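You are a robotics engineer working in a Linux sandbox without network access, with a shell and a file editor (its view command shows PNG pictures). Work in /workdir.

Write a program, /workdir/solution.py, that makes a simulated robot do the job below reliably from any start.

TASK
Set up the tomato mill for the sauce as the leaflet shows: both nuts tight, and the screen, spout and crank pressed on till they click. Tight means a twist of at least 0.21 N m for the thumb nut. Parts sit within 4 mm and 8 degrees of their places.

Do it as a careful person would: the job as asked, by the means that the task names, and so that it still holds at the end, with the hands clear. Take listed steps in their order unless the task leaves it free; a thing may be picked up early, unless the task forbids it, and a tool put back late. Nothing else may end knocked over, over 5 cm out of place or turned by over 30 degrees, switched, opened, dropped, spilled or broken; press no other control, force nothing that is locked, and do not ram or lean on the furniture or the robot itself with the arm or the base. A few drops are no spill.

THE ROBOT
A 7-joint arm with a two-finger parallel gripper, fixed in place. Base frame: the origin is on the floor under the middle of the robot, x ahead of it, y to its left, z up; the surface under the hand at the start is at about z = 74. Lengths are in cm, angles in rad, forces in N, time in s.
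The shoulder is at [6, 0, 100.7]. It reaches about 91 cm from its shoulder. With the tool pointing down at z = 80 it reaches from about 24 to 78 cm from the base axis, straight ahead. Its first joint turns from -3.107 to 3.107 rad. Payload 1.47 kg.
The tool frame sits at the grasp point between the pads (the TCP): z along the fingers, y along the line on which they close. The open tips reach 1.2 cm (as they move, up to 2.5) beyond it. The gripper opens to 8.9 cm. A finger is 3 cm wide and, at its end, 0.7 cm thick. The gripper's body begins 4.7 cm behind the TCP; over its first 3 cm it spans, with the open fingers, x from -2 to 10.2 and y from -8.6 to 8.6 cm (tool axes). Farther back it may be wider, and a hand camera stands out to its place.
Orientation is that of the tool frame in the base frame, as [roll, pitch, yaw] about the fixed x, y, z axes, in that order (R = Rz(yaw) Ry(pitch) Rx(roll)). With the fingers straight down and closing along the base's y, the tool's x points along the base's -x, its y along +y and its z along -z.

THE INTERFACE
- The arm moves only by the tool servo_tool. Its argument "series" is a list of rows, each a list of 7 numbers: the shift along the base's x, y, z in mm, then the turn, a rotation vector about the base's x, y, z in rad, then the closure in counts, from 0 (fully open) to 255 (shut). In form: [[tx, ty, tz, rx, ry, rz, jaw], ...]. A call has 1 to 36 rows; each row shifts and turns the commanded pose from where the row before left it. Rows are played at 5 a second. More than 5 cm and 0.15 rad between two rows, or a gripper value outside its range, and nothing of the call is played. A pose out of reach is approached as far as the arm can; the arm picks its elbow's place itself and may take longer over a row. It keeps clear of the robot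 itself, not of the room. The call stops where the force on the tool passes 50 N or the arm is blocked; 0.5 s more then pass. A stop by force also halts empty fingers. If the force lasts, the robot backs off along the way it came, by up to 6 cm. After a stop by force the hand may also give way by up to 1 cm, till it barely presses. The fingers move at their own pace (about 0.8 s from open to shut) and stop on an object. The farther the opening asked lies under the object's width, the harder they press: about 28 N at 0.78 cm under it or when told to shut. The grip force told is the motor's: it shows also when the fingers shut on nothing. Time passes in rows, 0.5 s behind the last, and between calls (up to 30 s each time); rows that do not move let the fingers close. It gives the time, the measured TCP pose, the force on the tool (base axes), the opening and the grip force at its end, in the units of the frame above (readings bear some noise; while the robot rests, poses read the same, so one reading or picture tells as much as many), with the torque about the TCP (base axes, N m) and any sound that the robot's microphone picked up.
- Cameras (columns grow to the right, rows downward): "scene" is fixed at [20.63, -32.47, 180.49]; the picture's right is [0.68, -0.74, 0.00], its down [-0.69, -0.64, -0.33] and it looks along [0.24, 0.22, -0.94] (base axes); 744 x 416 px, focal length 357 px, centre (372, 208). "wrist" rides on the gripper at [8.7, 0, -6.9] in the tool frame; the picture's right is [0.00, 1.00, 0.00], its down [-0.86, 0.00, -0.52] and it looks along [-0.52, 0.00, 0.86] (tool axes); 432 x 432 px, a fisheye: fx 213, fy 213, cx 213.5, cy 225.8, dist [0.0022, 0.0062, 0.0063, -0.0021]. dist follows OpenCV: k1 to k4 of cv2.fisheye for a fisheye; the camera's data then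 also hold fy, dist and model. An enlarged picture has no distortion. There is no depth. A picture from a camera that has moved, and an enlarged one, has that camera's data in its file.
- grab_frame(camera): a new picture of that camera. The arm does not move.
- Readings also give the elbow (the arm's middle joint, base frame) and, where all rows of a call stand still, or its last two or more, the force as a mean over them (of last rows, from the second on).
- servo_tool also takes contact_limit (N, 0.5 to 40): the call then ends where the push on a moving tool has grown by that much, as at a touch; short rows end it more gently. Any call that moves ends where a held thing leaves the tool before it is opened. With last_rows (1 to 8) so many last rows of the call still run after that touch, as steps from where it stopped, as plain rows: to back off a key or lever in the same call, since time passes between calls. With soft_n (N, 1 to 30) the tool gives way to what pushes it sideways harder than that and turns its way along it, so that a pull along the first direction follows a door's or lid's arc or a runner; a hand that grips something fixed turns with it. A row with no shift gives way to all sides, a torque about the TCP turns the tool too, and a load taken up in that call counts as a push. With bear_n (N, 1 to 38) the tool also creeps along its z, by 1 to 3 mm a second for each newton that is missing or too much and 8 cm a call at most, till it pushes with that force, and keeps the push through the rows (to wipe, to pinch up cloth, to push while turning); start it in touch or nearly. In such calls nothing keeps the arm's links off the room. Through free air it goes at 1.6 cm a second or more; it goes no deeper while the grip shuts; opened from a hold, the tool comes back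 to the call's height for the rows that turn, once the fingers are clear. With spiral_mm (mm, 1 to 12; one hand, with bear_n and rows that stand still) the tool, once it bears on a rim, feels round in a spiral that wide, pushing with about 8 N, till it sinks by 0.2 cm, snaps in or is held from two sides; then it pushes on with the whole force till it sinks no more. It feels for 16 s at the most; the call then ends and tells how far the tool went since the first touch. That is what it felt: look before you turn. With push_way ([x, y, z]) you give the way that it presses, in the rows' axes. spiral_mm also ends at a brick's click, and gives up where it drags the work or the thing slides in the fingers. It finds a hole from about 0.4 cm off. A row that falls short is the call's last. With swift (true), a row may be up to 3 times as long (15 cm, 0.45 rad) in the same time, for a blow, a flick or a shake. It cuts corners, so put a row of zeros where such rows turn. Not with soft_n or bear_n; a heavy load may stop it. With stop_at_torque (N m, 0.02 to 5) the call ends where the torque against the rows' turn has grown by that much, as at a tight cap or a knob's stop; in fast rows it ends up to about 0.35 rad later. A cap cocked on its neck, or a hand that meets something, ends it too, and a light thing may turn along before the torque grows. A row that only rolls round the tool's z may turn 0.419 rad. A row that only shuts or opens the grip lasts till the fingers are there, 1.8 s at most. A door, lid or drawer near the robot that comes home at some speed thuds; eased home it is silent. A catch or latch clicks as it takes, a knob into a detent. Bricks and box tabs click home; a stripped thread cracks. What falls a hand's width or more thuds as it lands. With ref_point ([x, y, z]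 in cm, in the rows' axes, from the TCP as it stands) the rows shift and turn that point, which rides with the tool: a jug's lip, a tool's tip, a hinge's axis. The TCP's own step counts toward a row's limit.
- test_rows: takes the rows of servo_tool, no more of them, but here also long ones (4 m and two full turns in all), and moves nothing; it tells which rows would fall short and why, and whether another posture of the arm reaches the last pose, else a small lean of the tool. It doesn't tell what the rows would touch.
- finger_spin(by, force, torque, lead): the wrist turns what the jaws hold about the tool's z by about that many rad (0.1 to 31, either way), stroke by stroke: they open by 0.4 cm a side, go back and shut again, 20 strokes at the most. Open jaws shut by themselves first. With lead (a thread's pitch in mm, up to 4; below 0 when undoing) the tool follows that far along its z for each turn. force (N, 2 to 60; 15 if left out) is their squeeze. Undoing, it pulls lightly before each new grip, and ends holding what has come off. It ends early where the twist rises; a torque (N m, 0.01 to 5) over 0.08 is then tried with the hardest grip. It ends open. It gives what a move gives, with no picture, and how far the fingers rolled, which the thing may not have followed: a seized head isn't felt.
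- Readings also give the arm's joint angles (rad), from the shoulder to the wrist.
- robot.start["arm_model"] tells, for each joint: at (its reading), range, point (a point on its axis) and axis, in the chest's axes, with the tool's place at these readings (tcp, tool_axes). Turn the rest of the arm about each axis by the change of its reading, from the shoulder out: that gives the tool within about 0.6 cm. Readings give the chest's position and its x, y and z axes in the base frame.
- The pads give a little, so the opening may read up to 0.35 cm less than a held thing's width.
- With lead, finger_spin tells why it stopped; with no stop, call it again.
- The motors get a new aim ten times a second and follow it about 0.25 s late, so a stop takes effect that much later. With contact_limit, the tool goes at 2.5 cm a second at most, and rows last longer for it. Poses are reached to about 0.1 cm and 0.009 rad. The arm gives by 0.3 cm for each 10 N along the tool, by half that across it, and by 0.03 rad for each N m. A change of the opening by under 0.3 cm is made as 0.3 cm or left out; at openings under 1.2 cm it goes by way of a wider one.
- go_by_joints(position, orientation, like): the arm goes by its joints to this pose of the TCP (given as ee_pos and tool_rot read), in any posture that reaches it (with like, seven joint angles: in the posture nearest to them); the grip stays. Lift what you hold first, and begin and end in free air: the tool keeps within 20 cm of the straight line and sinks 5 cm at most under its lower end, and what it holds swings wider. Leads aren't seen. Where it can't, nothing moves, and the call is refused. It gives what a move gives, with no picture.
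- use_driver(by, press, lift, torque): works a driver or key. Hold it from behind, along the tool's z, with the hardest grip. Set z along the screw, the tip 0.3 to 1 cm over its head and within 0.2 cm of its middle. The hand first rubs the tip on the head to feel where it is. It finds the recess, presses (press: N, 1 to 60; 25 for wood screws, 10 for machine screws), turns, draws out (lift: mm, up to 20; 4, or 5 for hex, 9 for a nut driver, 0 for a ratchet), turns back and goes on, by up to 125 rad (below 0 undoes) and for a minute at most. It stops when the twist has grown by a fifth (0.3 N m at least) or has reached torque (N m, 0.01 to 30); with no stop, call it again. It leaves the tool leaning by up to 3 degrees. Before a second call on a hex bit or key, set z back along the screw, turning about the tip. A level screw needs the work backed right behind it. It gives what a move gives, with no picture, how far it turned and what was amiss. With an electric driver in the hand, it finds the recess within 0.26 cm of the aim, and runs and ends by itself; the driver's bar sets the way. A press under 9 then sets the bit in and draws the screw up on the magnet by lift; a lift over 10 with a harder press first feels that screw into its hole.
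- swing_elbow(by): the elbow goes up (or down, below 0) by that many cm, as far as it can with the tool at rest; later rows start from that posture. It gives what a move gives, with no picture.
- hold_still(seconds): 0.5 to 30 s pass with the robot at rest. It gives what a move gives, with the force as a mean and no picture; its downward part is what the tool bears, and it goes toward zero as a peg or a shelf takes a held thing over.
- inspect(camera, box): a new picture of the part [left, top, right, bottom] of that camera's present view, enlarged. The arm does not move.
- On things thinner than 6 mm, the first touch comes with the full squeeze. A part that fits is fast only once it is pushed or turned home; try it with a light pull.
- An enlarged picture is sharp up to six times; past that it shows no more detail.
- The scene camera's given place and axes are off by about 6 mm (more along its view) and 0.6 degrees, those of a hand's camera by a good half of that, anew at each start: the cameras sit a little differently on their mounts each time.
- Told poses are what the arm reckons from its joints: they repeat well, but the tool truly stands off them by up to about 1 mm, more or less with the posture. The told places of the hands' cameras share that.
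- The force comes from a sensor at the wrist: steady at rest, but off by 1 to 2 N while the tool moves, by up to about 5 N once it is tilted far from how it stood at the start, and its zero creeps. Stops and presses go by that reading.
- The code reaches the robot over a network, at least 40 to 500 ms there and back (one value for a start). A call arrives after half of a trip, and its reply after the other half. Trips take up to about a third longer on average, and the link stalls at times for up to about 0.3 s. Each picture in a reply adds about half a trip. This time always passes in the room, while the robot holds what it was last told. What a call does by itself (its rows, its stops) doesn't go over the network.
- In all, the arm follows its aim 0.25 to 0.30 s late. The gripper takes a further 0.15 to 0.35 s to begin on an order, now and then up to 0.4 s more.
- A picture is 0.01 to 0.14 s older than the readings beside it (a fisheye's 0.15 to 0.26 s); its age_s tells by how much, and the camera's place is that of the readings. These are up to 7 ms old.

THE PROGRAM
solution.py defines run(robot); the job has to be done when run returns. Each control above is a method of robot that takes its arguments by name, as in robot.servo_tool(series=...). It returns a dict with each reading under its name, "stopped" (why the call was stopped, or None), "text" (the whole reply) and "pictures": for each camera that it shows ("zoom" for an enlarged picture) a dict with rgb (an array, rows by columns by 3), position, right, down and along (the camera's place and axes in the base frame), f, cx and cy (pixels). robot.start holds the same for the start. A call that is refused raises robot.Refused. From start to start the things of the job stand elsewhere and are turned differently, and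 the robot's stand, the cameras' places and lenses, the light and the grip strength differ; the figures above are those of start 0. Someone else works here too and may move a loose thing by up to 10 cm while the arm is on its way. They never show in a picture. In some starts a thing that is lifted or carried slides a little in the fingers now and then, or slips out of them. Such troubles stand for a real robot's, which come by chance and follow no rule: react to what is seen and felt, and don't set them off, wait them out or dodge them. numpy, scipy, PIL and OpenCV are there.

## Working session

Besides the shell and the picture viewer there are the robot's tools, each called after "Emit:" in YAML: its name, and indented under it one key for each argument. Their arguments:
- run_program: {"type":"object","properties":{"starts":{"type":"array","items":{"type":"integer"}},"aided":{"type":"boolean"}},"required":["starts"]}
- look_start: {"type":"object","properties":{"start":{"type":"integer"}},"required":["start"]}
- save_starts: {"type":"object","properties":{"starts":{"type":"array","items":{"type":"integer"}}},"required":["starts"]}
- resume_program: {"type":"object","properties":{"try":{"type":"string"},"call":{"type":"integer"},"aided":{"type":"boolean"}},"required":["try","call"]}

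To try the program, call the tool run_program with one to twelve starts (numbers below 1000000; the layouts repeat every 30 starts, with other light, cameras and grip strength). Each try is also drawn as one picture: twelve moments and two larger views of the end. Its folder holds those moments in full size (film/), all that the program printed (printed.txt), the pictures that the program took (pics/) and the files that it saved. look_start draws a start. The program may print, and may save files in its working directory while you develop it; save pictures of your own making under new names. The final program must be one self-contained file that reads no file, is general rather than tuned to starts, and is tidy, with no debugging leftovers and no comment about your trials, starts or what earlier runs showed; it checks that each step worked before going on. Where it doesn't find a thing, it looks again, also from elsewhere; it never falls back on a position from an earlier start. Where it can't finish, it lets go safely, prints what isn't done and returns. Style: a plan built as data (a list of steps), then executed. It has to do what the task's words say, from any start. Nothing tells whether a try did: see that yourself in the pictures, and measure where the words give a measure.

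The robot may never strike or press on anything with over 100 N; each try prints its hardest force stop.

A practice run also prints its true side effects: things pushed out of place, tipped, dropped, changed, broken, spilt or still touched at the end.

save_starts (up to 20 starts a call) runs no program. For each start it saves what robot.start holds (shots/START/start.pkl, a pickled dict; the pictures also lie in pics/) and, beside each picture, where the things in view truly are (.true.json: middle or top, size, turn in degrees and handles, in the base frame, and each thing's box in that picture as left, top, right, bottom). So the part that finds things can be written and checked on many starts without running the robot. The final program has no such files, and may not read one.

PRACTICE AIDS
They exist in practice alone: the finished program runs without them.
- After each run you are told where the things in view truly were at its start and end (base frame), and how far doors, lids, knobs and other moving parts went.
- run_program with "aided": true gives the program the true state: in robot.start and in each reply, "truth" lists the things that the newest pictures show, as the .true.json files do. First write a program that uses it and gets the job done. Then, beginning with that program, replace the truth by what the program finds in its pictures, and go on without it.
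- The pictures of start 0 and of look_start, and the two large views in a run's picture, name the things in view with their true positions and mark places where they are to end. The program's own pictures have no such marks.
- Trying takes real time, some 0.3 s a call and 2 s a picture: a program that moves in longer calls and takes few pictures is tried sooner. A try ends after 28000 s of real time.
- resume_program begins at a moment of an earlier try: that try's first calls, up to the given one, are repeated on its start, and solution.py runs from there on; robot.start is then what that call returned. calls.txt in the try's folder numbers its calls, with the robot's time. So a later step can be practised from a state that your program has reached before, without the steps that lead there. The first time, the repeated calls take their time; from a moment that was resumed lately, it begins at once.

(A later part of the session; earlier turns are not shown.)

Emit:
resume_program:
  try: "036_start20"
  call: 301
  aided: true

```text
start 20: the program ran to its end; ended at 1744 s after 647 calls; force stops 0; side effects: none; picture: runs/041_start20/film.png
truly, at the start (base frame, cm): mill housing middle [23.0, 67.9, 78.3], turned -9.0 degrees; mill worm middle [75.9, 39.8, 79.0], turned 29.0 degrees; spacer bush middle [8.6, 47.2, 77.0], turned -76.0 degrees; hopper middle [70.1, 16.4, 77.7], turned 1.0 degrees; tomato pusher middle [34.5, 38.1, 79.4], turned 22.0 degrees; pulp bowl middle [53.3, 24.1, 76.5], turned -40.0 degrees; skin cup middle [42.8, 36.0, 76.5], turned -99.0 degrees; thumb nut middle [28.7, 30.8, 75.0], turned 110.0 degrees; thumb nut middle [33.1, 70.0, 75.0], turned 173.0 degrees; cone screen middle [68.2, 33.9, 79.1],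 turned 130.0 degrees; skin spout middle [79.2, 29.2, 79.0], turned 145.0 degrees; mill crank middle [4.8, 55.0, 77.1], turned 27.0 degrees; crank rest middle [5.8, 52.8, 75.2], turned -63.0 degrees
truly, at the end (base frame, cm): mill housing middle [38.0, 51.3, 87.4], turned 60.0 degrees; spacer bush middle [32.8, 54.3, 86.5], turned 60.0 degrees; hopper middle [39.1, 50.8, 94.0], turned 103.0 degrees; tomato pusher middle [39.0, 50.8, 95.1], turned 44.0 degrees; pulp bowl middle [46.5, 46.5, 77.9], turned -23.0 degrees; skin cup middle [55.0, 41.8, 77.9], turned -143.0 degrees; thumb nut middle [41.9, 55.9, 84.7], turned 73.0 degrees; thumb nut middle [36.1, 45.8, 84.7], turned 153.0 degrees; cone screen middle [46.8, 46.3, 86.6], turned -120.0 degrees; skin spout middle [53.0, 42.8, 86.6], turned -120.0 degrees; mill crank middle [28.6, 56.8, 83.1], turned -103.0 degrees; crank rest middle [5.8, 52.8, 75.2], turned -63.0 degrees
worm: the worm has slipped out of the fingers
screen: the screen has slipped out of the fingers
spout: the spout has slipped out of the fingers
bush: the bush has slipped out of the fingers
crank: the crank has slipped out of the fingers
crank: the crank is not where it was
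crank: the crank is not where it was
hopper: the hopper has slipped out of the fingers
pusher: the pusher has slipped out of the fingers
```

```bash
cd /workdir; dev/story $(ls -d runs/* | tail -1)
```

```text
 fit1 worm 0.79 [71.38 41.77 78.93]; fit2 worm 0.78 [71.38 41.77 78.93]; #317 servo t746 heard: thud
DROPPED worm [21.99 58.01] [([18.8, 57.8, 76.3], 90)];TROUBLE the worm has slipped out of the fingers;== state t322 at call 322; fit3 worm 0.76 [14.32 59.83 76.29]; fit4 worm 0.81 [14.29 59.78 76.29]; fit5 worm 0.78 [14.23 59.8 76.29]; fit6 worm 0.74 [49.92 44.49 86.55]; fit8 worm 0.74 [43.61 48.09 86.51]; fit10 worm 0.72 [40.54 49.91 86.45]; fit12 worm 0.80 [40.6 49.87 86.51];CHECK worm 0.800 [5.06 0.05 -0.05]; fit14 worm 0.77 [36.22 52.33 86.51];CHECK worm 0.773 [0.05 -0.01 -0.07]; fit15 screen 0.71 [62.47 36.36 79.07]; fit16 screen 0.71 [62.44 36.35 79.08]
DROPPED screen [19.99 60.01] [([23.6, 59.8, 76.6], 99)];TROUBLE the screen has slipped out of the fingers;== state t400 at call 400; fit17 screen 0.67 [19.23 64.14 77.56]; fit18 screen 0.74 [19.21 64.17 77.58]; fit19 screen 0.72 [19.2 64.17 77.59]; fit20 screen 0.84 [52.17 43.14 86.54]; fit22 screen 0.77 [43.37 48.22 86.48]; #437 servo t938 heard: snap ; fit25 screen 0.81 [41.41 49.39 86.54];CHECK screen 0.812 [-0.01 0. -0.]; fit26 spout 0.78 [77.24 30.02 78.98]; fit27 spout 0.81 [77.22 29.99 78.98]
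DROPPED spout [19.99 60.01] [([22.9, 57.2, 76.1], 180)];TROUBLE the spout has slipped out of the fingers;== state t464 at call 464; fit28 spout 0.80 [22.87 57.14 78.15]; fit29 spout 0.87 [22.85 57.21 78.19]; fit30 spout 0.85 [22.86 57.18 78.18]; fit31 spout 0.92 [12.8 43.96 87.02];PARKED spout [23.89 44.01 75.8]; fit32 spout 0.86 [23.96 44.35 75.78]; fit33 spout 0.88 [23.97 44.4 75.77]; fit34 spout 0.80 [53.66 42.28 86.5]; #518 servo t1094 heard: snap; fit37 spout 0.82 [51.11 43.81 86.58];CHECK spout 0.822 [0.02 -0.03 0.07]; fit38 bush 0.84 [8.61 47.19 76.92]; fit39 bush 0.78 [8.57 47.2 76.94]
DROPPED bush [19.99 60.01] [([12.9, 57.6, 75.0], 90)];TROUBLE the bush has slipped out of the fingers;== state t546 at call 546; fit40 bush 0.25 [31.13 55.63 85.93]; fit41 bush 0.78 [12.92 57.62 75.06]; fit42 bush 0.72 [12.9 57.6 75.06]; fit43 bush 0.70 [12.91 57.6 75.06]; fit44 bush 0.83 [28.49 56.69 86.66]; fit46 bush 0.83 [32.92 54.22 86.57]; fit48 bush 0.74 [32.94 54.29 86.53];CHECK bush 0.740 [0.07 0.04 -0.05]; fit49 crank 0.67 [9.41 53.03 76.99]; fit50 crank 0.67 [9.46 53.04 77.04]
DROPPED crank [19.99 58.01] [([22.5, 60.6, 75.2], 90)];TROUBLE the crank has slipped out of the fingers;== state t612 at call 612; fit51 crank 0.24 [31.22 56.15 88.23]; fit52 crank 0.63 [27.43 59.45 74.96]; fit53 crank 0.66 [27.41 59.39 74.95]; fit54 crank 0.64 [27.39 59.38 74.95]; fit55 crank 0.66 [26.83 48.56 87.33];PARKED crank [26.84 48.54 75.2]; fit56 crank 0.67 [26.76 48.62 75.19]; fit57 crank 0.10 [27.14 48.82 75.19];TROUBLE the crank is not where it was;== state t660 at call 660; fit58 crank 0.13 [25.86 48.71 76.34]; fit59 crank 0.58 [21.14 55.36 75.34]; fit60 crank 0.31 [41.41 40.08 74.97]; fit61 crank 0.22 [24.58 49.07 74.57]; fit62 crank 0.38 [21.09 55.49 75.33];TROUBLE the crank is not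 where it was;== state t698 at call 698; fit63 crank 0.19 [31.4 56.45 88.89]; fit64 crank 0.60 [21.24 55.4 75.34]; fit65 hopper 0.75 [70.08 16.4 74.]; fit66 pusher 0.62 [34.47 38.06 73.97]; fit67 crank 0.65 [21.26 55.4 75.24]; fit68 crank 0.49 [21.24 55.41 75.24]; fit69 crank 0.59 [21.22 55.43 75.23]; fit70 crank 0.75 [29.23 56.39 86.52]; fit72 crank 0.66 [31.64 55.03 86.59]; fit74 crank 0.53 [31.59 55.05 86.57];CHECK crank 0.534 [-0.34 0.03 -0.]; #783 servo t1503 heard: snap; fit76 crank 0.55 [31.92 54.8 86.56];CHECK crank 0.550 [0.04 -0.01 -0.03]; fit77 hopper 0.87 [70.1 16.37 73.98]; fit78 hopper 0.88 [70.1 16.36 73.98]
DROPPED hopper [21.99 46.01] [([23.4, 42.6, 77.7], 53)];TROUBLE the hopper has slipped out of the fingers;== state t812 at call 812; fit79 hopper 0.63 [22.12 45.28 75.42]; fit80 hopper 0.78 [22.12 45.32 75.43]; fit81 hopper 0.80 [22.1 45.34 75.43]; fit82 hopper 0.87 [39.07 51.1 93.68]; fit84 hopper 0.89 [39.03 50.81 90.24]; fit86 hopper 0.84 [39.01 50.77 90.26];CHECK hopper 0.845 [0.03 0.06 -0.02]; fit87 pusher 0.58 [34.53 38.07 73.96]; fit88 pusher 0.58 [34.53 38.07 73.96]
DROPPED pusher [59.99 24.01] [([59.2, 25.1, 79.4], 0)];TROUBLE the pusher has slipped out of the fingers;== state t872 at call 872; fit89 pusher 0.62 [59.16 25.07 74.02]; fit90 pusher 0.54 [59.19 25.09 73.99]; fit91 pusher 0.56 [59.19 25.08 73.98]; fit92 pusher 0.63 [38.98 50.73 99.2]; fit94 pusher 0.68 [39.04 50.79 93.26]; fit96 pusher 0.67 [39.02 50.82 89.64]; fit98 pusher 0.54 [39.02 50.78 89.65];CHECK pusher 0.544 [-0.01 0.03 -0.02]; fit100 bowl 0.89 [46.47 46.51 75.38];CHECK bowl 0.895 [-0.08 -0.01 -0.02]; fit102 cup 0.81 [54.93 41.81 75.38];CHECK cup 0.809 [0.01 0.06 -0.03]; fit104 spout 0.82 [51.09 43.84 86.63];CHECK spout 0.818 [-0.03 -0. 0.08]; fit106 screen 0.76 [41.36 49.41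 86.53];CHECK screen 0.761 [-0.04 0.04 -0.04]; fit108 crank 0.70 [31.85 54.83 86.54];CHECK crank 0.702 [0.04 -0.01 -0.06];
```

```bash
cd /workdir; python3 - <<'E'
import cv2,numpy as np
d='/workdir/runs/041_start20/fits/'
cv2.imwrite('/tmp/m0.png',np.vstack([np.hstack([cv2.imread(d+'059.jpg'),cv2.imread(d+'062.jpg')]),np.hstack([cv2.imread(d+f'0{n}.jpg') for n in (68,69,57)])]))
E
grep -E "fit(59|62|64|67|68|69) " runs/041_start20/log.txt | cut -c1-150
```

```text
 fit59 crank share 0.58 [21.14 55.36 75.34] yaw 46.0 moved [-0.29  0.25  0.13] [3.24 4.87 3.83]  n3 first 0.55
 fit62 crank share 0.38 [21.09 55.49 75.33] yaw 45.9 moved [ 0.06  0.13 -0.  ] [ 0.5  -0.3  -0.16]  n1 first 0.38
 fit64 crank share 0.60 [21.24 55.4  75.34] yaw 45.5 moved [ 0.1  -0.04  0.  ] [-2.99 -6.13 -0.38]  n1 first 0.60
 fit67 crank share 0.65 [21.26 55.4  75.24] yaw 45.5 moved [ 0.01 -0.02 -0.1 ] [-0.9  -0.74  0.01]  n1 first 0.65
 fit68 crank share 0.49 [21.24 55.41 75.24] yaw 45.5 moved [ 0.    0.02 -0.  ] [-0.12  0.71 -0.03]  n1 first 0.49
 fit69 crank share 0.59 [21.22 55.43 75.23] yaw 45.7 moved [-0.01  0.03 -0.01] [0.28 0.54 0.18]  n1 first 0.59
```

View /tmp/m0.png

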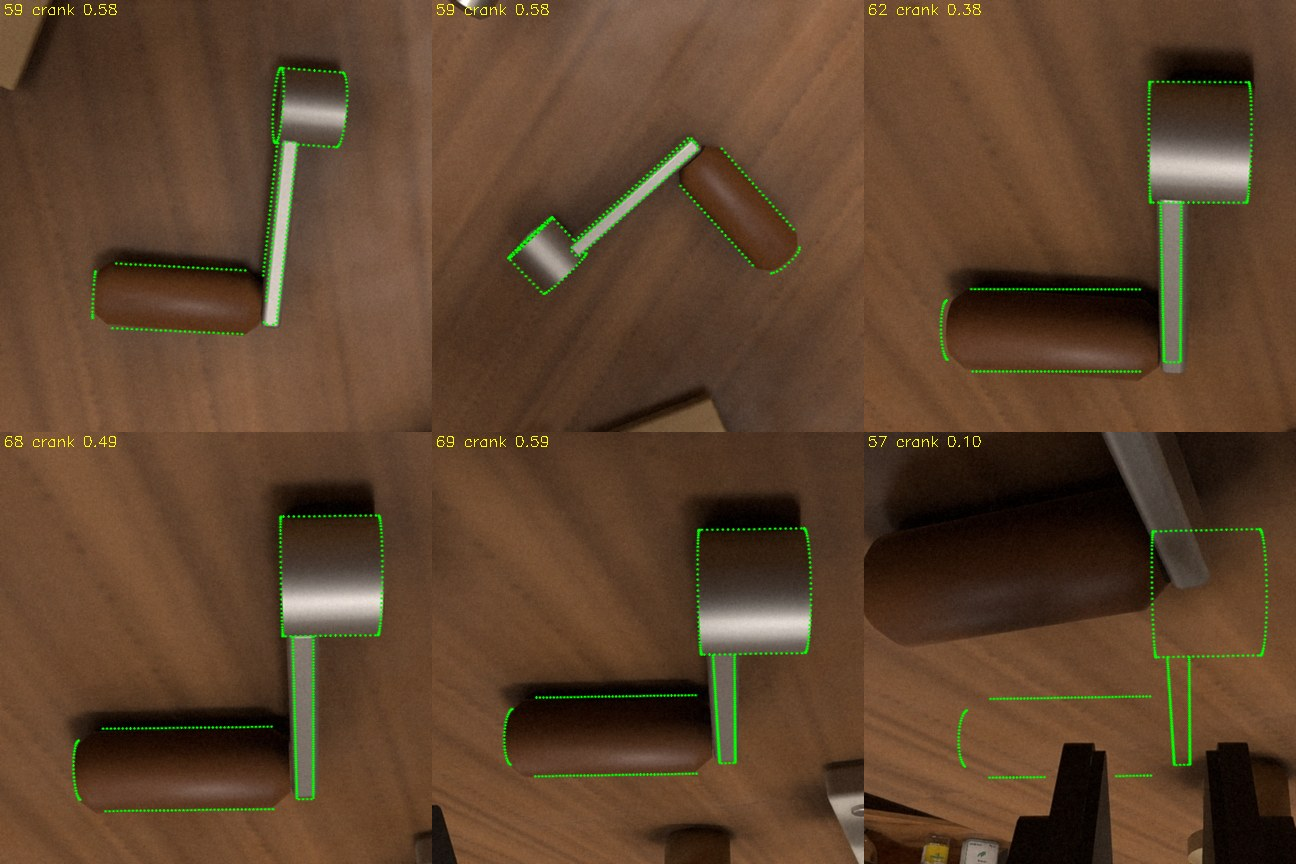

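```bash
cd /workdir/dev; wc -l src/*; cat src/0_head* src/1_geom* src/2_models*
```

```text
    18 src/0_head.py
   200 src/1_geom.py
   139 src/2_models.py
   334 src/3_see.py
   175 src/4_arm.py
   146 src/5_bench.py
   135 src/6_survey.py
   101 src/7_grip.py
   635 src/8_work.py
   130 src/9_dbg.py
  2013 total
"""Sets up the tomato mill as its leaflet shows.

Every part is found by matching a model of its edges to pictures from the hand camera, gripped,
measured again in the fingers, brought to its seat under a force limit and checked there.
Lengths are in cm, angles in rad, forces in N. A pose is a 4 x 4 matrix.
"""
from contextlib import suppress
from copy import copy
from dataclasses import dataclass
from itertools import chain, compress, islice, product

import cv2
import numpy as np
from scipy.spatial import cKDTree
from scipy.spatial.transform import Rotation

EX, EY, EZ = np.eye(3)
TABLE = 74.0
# ---------------------------------------------------------------- geometry

def unit(v):
    v = np.asarray(v, float)
    return v / np.linalg.norm(v, axis=-1, keepdims=True)


def cross(a, b):
    return np.array([a[1] * b[2] - a[2] * b[1], a[2] * b[0] - a[0] * b[2], a[0] * b[1] - a[1] * b[0]])


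def across(axis):
    u = unit(cross(axis, (0.3, 0.5, 0.8)))
    return u, cross(axis, u)


def turn(vector):
    return cv2.Rodrigues(np.array(vector, float))[0]


def turn_of(matrix):
    return Rotation.from_matrix(matrix).as_rotvec()


def squared(axes):
    """The rotation that has three rounded axes for its columns."""
    return Rotation.from_matrix(np.transpose(axes)).as_matrix()


def wrap(angle):
    return (angle + np.pi) % (2 * np.pi) - np.pi


def frame(place=(0, 0, 0), axes=None):
    pose = np.eye(4)
    pose[:3, 3] = place
    if axes is not None:
        pose[:3, :3] = axes
    return pose


def upright(x, y, z, yaw=0.0):
    return frame((x, y, z), turn(EZ * yaw))


def inverse(pose):
    return frame(-pose[:3, :3].T @ pose[:3, 3], pose[:3, :3].T)


def carry(pose, points):
    return np.asarray(points, float) @ pose[:3, :3].T + pose[:3, 3]


def shifted(pose, shift):
    return frame(pose[:3, 3] + shift, pose[:3, :3])


def heading(pose):
    return np.arctan2(pose[1, 0], pose[0, 0])


def apart(a, b):
    """The level distance between two points."""
    return np.hypot(a[0] - b[0], a[1] - b[1])


def angle_between(pose, other):
    return np.linalg.norm(turn_of(pose[:3, :3] @ other[:3, :3].T))


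def twist(step):
    return frame(step[:3], turn(step[3:]))


def twist_of(pose):
    return np.r_[pose[:3, 3], turn_of(pose[:3, :3])]


class Shape:
    """A body of turned surfaces and blocks, which knows the edges that it shows to an eye."""

    def __init__(self):
        self.cones, self.blocks, self.rims, self.flanks, self.bars, self.curves = [], [], [], [], [], []

    def lathe(self, origin, axis, profile):
        """Profile rows: (along, radius, marks); 'o' draws the circle, '-' the flank to the next row."""
        origin, axis = np.array(origin, float), np.array(axis, float)
        for i, (t, r, marks) in enumerate(profile):
            if "o" in marks:
                self.rims.append((origin + t * axis, axis, r))
            if i + 1 < len(profile):
                cone = (origin, axis, t, r, *profile[i + 1][:2])
                self.cones.append(cone)
                if "-" in marks:
                    self.flanks.append(cone)
        return self

    def block(self, low, high, faces=""):
        """Faces whose borders are drawn: X, Y, Z for the high side, x, y, z for the low one."""
        ends = np.array([low, high], float)
        self.blocks.append(ends)
        for face in faces:
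            k = "xyz".index(face.lower())
            corners = np.empty((4, 3))
            corners[:, k] = ends[int(face.isupper()), k]
            corners[:, (k + 1) % 3] = ends[[0, 1, 1, 0], (k + 1) % 3]
            corners[:, (k + 2) % 3] = ends[[0, 0, 1, 1], (k + 2) % 3]
            self.bars += [(corners[i], corners[i - 1]) for i in range(4)]
        return self

    @property
    def length(self):
        """Of all its edges together."""
        return (sum(2 * np.pi * r for _, _, r in self.rims) + sum(2 * abs(cone[4] - cone[2]) for cone in self.flanks)
                + sum(np.linalg.norm(b - a) for a, b in self.bars) + sum(length for _, length in self.curves))

    def skin(self, gap=0.4):
        """Points all over the surface."""
        def steps(a, b):
            return np.linspace(a, b, int(abs(b - a) / gap) + 2)

        points = []
        for origin, axis, t0, r0, t1, r1 in self.cones:
            u, v = across(axis)
            for s in np.linspace(0, 1, int(np.hypot(t1 - t0, r1 - r0) / gap) + 2):
                r = r0 + s * (r1 - r0)
                a = np.linspace(0, 2 * np.pi, int(2 * np.pi * r / gap) + 3)[1:, None]
                points.append(origin + (t0 + s * (t1 - t0)) * axis + r * (np.cos(a) * u + np.sin(a) * v))
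        for low, high in self.blocks:
            grid = np.stack(np.meshgrid(*map(steps, low, high)), -1).reshape(-1, 3)
            points.append(grid[((grid == low) | (grid == high)).any(1)])
        return np.vstack(points)

    def edges(self, eye, gap):
        """Points on the edges that the body itself leaves in view, and their tangents."""
        points, tangents, nudges = [], [], []

        def spread(length, least):
            count = max(least, int(length / gap))
            return (np.arange(count)[:, None] + 0.5) / count

        def line(a, b, nudge):
            s = spread(np.linalg.norm(b - a), 2)
            points.append(a + s * (b - a))
            tangents.append(unit(b - a) + 0 * s)
            nudges.append(nudge + 0 * s)

        for centre, axis, r in self.rims:
            u, v = across(axis)
            a = 2 * np.pi * spread(2 * np.pi * r, 10)
            points.append(centre + r * (np.cos(a) * u + np.sin(a) * v))
            tangents.append(np.cos(a) * v - np.sin(a) * u)
            nudges.append(0 * points[-1])
        for origin, axis, t0, r0, t1, r1 in self.flanks:
            height = (eye - origin) @ axis
            out = eye - origin - height * axis
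            away = np.linalg.norm(out) + 1e-6
            cos = (r0 + (r1 - r0) / (t1 - t0) * (height - t0)) / away
            for side in (-1, 1):
                c = np.clip(cos, -1, 1)
                radial = (c * out + side * np.sqrt(1 - c * c) * cross(axis, out)) / away
                nudge = radial * (0.04 if abs(cos) < 1 else -0.3)
                line(origin + t0 * axis + r0 * radial, origin + t1 * axis + r1 * radial, nudge)
        for a, b in self.bars:
            line(a, b, np.zeros(3))
        for curve, length in self.curves:
            s = spread(length, 12)[:, 0]
            points.append(curve(s))
            tangents.append(unit(curve(s + 1e-4) - points[-1]))
            nudges.append(0 * points[-1])
        points, tangents = np.vstack(points), np.vstack(tangents)
        seen = ~self.hides(points + np.vstack(nudges), eye)
        return points[seen], tangents[seen]

    def hides(self, points, eye, margin=0.0):
        """Which of the points this body hides from the eye."""
        far = np.linalg.norm(eye - points, axis=1)
        way = (eye - points) / far[:, None]
        hidden = np.zeros(len(points), bool)
        with np.errstate(divide="ignore", invalid="ignore"):
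            for low, high in self.blocks:
                a, b = (low - margin - points) / way, (high + margin - points) / way
                enter, leave = np.minimum(a, b).max(1), np.maximum(a, b).min(1)
                hidden |= (leave - np.maximum(enter, 0) > 0.03) & (enter < far)
            for origin, axis, t0, r0, t1, r1 in self.cones:
                h, dh = (points - origin) @ axis, way @ axis
                p, d = points - origin - np.outer(h, axis), way - np.outer(dh, axis)
                if abs(t1 - t0) < 1e-6:
                    s = (t0 - h) / dh
                    r = np.linalg.norm(p + s[:, None] * d, axis=1)
                    hidden |= (s > 0.03) & (s < far) & (r > min(r0, r1)) & (r < max(r0, r1) + margin)
                    continue
                slope = (r1 - r0) / (t1 - t0)
                r, dr = r0 + margin + slope * (h - t0), slope * dh
                a, b, c = (d * d).sum(1) - dr * dr, (p * d).sum(1) - r * dr, (p * p).sum(1) - r * r
                root = np.sqrt(b * b - a * c)
                for s in ((-b - root) / a, (root - b) / a):
                    t = h + s * dh
                    hidden |= (s > 0.03) & (s < far) & (t > min(t0, t1)) & (t < max(t0, t1))
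        return hidden
# ---------------------------------------------------------------- the things
# Parts that go on the mill's axis have x along it, toward the bowls. The others have z up.

ORIGIN = (0, 0, 0)


def base_shape():
    shape = Shape().block((-4.97, -6.17, 0), (22.76, 6.17, 1.19), "Z").block((-2.29, -7.29, 8.4), (2.29, 7.29, 9.0), "Z")
    shape.lathe(ORIGIN, EZ, [(1.2, 3.05, ""), (1.45, 3.05, "o"), (2.4, 1.73, "-"), (8.4, 1.73, "")])
    for side in (-1, 1):
        shape.lathe((0, 5.8 * side, 0), EZ, [(9.0, 0.28, "-"), (10.97, 0.28, "o"), (10.97, 0, "")])
        for x in (-3.8, 21.6):
            shape.lathe((x, 5.0 * side, 0), EZ, [(1.2, 0.39, ""), (1.5, 0.39, "o"), (1.5, 0, "")])
    for x, r in ((8.7, 4.28), (18.3, 2.56)):
        shape.lathe((x, 0, 0), EZ, [(1.2, r + 0.42, ""), (1.7, r + 0.42, ""), (1.7, r, ""), (1.21, r, "o")])
    return shape


def housing_shape():
    shape = Shape().block((-2.38, -7.39, -3.5), (2.38, 7.39, -2.92), "Z")
    for side in (-1, 1):
        shape.lathe((0, 5.8 * side, 0), EZ, [(-2.91, 0.38, "o")])
    shape.lathe(ORIGIN, EX, [(-4.4, 0.6, ""), (-6.2, 0.6, ""), (-6.2, 1.29, "o-"), (-4.4, 1.29, ""), (-4.4, 2.9, "o-"),
                             (4.0, 2.9, "o"), (4.0, 2.6, "o"), (3.6, 2.42, ""), (-3.2, 2.42, ""), (-3.2, 0.6, "")])
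    return shape.lathe(ORIGIN, EZ, [(1.6, 2.4, "-"), (5.2, 2.4, "o"), (5.2, 2.11, "o"), (2.0, 2.11, "")])


def worm_shape():
    def flight(offset):
        def curve(s):
            t, a = 0.6 + 14.4 * s, 14.4 * np.pi * s
            r = np.interp(t, (7.24, 15.4), (2.33, 1.04))
            return np.column_stack([t + offset, r * np.cos(a), r * np.sin(a)])
        return curve, 80

    shape = Shape().lathe(ORIGIN, EX, [(-6.6, 0, ""), (-6.6, 0.4, "o"), (-6.45, 0.5, "-"), (0, 0.5, ""), (0, 2.33, "o"),
                                       (0.3, 2.33, "o"), (0.3, 2.2, ""), (7.24, 2.2, ""), (15.4, 0.9, ""),
                                       (15.4, 0.84, "-"), (16.4, 0.61, "o"), (16.4, 0, "")])
    shape.curves += [flight(-0.13), flight(0.13)]
    return shape


def crank_shape():
    shape = Shape().block((-1.8, -0.7, -7.47), (-1.36, 0.7, -1.0), "yY")
    shape.lathe(ORIGIN, EX, [(-1.4, 0, ""), (-1.4, 0.55, ""), (-0.2, 0.55, ""), (0, 0.73, "o"), (0, 1.2, "o-"),
                             (-2.0, 1.2, "o"), (-2.0, 0, "")])
    return shape.lathe((0, 0, -7), EX, [(-1.8, 0.8, ""), (-2.4, 1.1, "-"), (-7.0, 1.1, ""), (-7.6, 0.8, "o"), (-7.6, 0, "")])


def pot_shape(r):
    return Shape().lathe(ORIGIN, EZ, [(0, 0, ""), (0, r - 0.52, "o-"), (1.6, r, "-"), (4.96, r, "o"), (4.96, r - 0.3, "o"),
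                                      (1.6, r - 0.3, ""), (0.3, r - 0.8, ""), (0.3, 0, "")])


def holder_shape(length, breadth, cradles):
    shape = Shape().block((-length / 2, -breadth / 2, 0), (length / 2, breadth / 2, 0.65), "Z")
    for x, y, thick, wide, top in cradles:
        shape.block((x - thick / 2, y - wide / 2, 0.65), (x + thick / 2, y + wide / 2, top))
    return shape


SHAPES = {
    "base": base_shape(),
    "housing": housing_shape(),
    "worm": worm_shape(),
    "crank": crank_shape(),
    "bowl": pot_shape(4.5),
    "cup": pot_shape(2.8),
    "screen": Shape().lathe(ORIGIN, EX, [(10.8, 1.1, ""), (1.5, 2.5, ""), (1.5, 2.95, ""), (0, 3.07, "o"), (0, 3.4, "o-"),
                                         (1.6, 3.4, "o"), (1.6, 2.77, "-"), (10.8, 1.4, "o-"), (12.4, 1.39, "o"),
                                         (12.4, 1.08, "o"), (10.8, 1.08, "")]),
    "spout": Shape().lathe(ORIGIN, EX, [(1.5, 1.0, ""), (1.5, 1.42, ""), (0, 1.53, "o"), (0, 1.8, "o"), (0.3, 1.8, "o-"),
                                        (0.9, 1.8, "o-"), (4.2, 1.8, "o"), (4.2, 1.0, ""), (1.5, 1.0, "")]),
    "bush": Shape().lathe(ORIGIN, EX, [(-0.55, 0.58, ""), (-0.75, 0.74, "o"), (-0.75, 1.1, "o-"), (0.75, 1.1, "o"),
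                                       (0.75, 0.74, "o"), (0.55, 0.58, ""), (-0.55, 0.58, "")]),
    "hopper": Shape().lathe(ORIGIN, EZ, [(0, 1.68, "o"), (0, 2.0, ""), (1.6, 2.0, ""), (1.6, 2.6, ""), (5.55, 6.0, "o-"),
                                         (7.4, 6.0, "o"), (7.4, 5.64, "o"), (5.6, 5.64, ""), (1.8, 2.3, ""),
                                         (1.8, 1.68, "o"), (0, 1.68, "")]),
    "pusher": Shape().lathe(ORIGIN, EZ, [(0, 0, ""), (0, 1.43, "o-"), (2.4, 1.43, ""), (2.4, 2.1, "o"), (3.0, 2.1, "o"),
                                         (3.0, 1.19, "-"), (10.3, 1.22, ""), (10.82, 0.9, "o"), (10.82, 0, "")]),
    "nut": Shape().lathe(ORIGIN, EZ, [(0, 0.41, "o"), (0, 0.79, "o"), (0.7, 0.79, ""), (0.7, 1.28, "o-"), (1.85, 1.28, ""),
                                      (2.0, 1.2, "o"), (2.0, 0.325, "o"), (0, 0.41, "")]),
    "rack": holder_shape(25, 15.9, [(-9.4, 4.55, 0.8, 1.8, 4.72), (0.6, 4.55, 0.8, 5.1, 3.75), (-10.7, -3.95, 0.8, 6.6, 3.2),
                                    (0.1, -3.95, 0.8, 3.3, 4.25), (5.2, -3.95, 0.8, 4.1, 4.03), (8.2, -3.95, 0.8, 4.1, 4.03)]),
    "rest": holder_shape(17, 10, [(6.2, 0, 1.2, 2.8, 2.4), (0.6, 3.5, 1.2, 3.0, 2.4), (-1.6, -3.5, 0.9, 2.8, 2.4),
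                                  (-5.2, -3.5, 0.9, 2.8, 2.4)]),
    "leaflet": Shape().block((-21, 0, -0.2), (21, 30.5, 0), "Z"),
}
SKINS = {kind: shape.skin(1.0 if kind == "leaflet" else 0.4) for kind, shape in SHAPES.items()}
# The leaflet, and the corners of the free table top, as seen from the mill's base, which is bolted down.
LEAFLET = frame((7, 21, 0), turn(EX * 1.055))
WORK_AREA = np.array([(-62, -27.3), (56, 40)])

# Where parts lie on their holders.
CRADLED = {
    "rack": {"worm": frame((-5.4, 4.55, 4.98), turn(EX * 2.17)), "screen": frame((-11.5, -3.95, 5.1), turn(EY * 0.012)),
             "spout": frame((4.6, -3.95, 5.0))},
    "rest": {"crank": frame((1.4, 3.5, 3.05), turn(EX * -1.56)), "bush": frame((6.2, 0, 2.98))},
}


# ---------------------------------------------------------------- the hand

WIDEST, FINGER_BREADTH = 8.88, 3.0


def tip_reach(width):
    """How far the fingertips stand beyond the TCP; they swing on links."""
    return np.sqrt(5.5 ** 2 - (width / 2 - 0.89) ** 2) - 3.0


def hand_shape(width):
    tip, half = tip_reach(width), width / 2
    shape = Shape().block((-2, -5.3, -10), (2, 5.3, -4.7)).block((-4.5, -5.3, -24), (4.5, 5.3, -10))
    shape.block((-5.2, -1.7, -10.8), (-2, 1.7, -6.8))
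    for side in (-1, 1):
        for x, inner, outer, back, front in ((1.5, 0, 0.75, 4.0, 0), (0.9, 0.3, 1.4, 4.0, 1.2), (0.9, 0.3, 2.3, 5.5, 2.8),
                                             (1.1, 0.3, 3.5, 7.5, 4.5), (1.1, 0, 4.6, 11, 6.5)):
            ys = sorted((side * (half + inner), side * (half + outer)))
            shape.block((-x, ys[0], tip - back), (x, ys[1], tip - front))
    return shape


CAMERA_BLOCKS = [np.array([(7.0, -1.8, -10.5), (10.6, 1.8, -5.8)]), np.array([(2, -1.8, -14), (12.5, 1.8, -7.7)])]


def hand_room(tool, width, cloud, most=3.0):
    """The least distance from the hand and its camera to the points or the table."""
    blocks = np.array(hand_shape(width).blocks + CAMERA_BLOCKS)
    middle, half = blocks.mean(1), (blocks[:, 1] - blocks[:, 0]) / 2
    room = (carry(tool, middle)[:, 2] - half @ abs(tool[2, :3])).min() - TABLE
    points = carry(inverse(tool), cloud)
    points = points[((points > blocks[:, 0].min(0) - most) & (points < blocks[:, 1].max(0) + most)).all(1)]
    for m, h in zip(middle, half):
        out = abs(points - m) - h
        out = out[out.max(1) < most]
        if len(out):
            room = min(room, (np.linalg.norm(np.maximum(out, 0), axis=1) + np.minimum(out.max(1), 0)).min())
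    return min(room, most)
```

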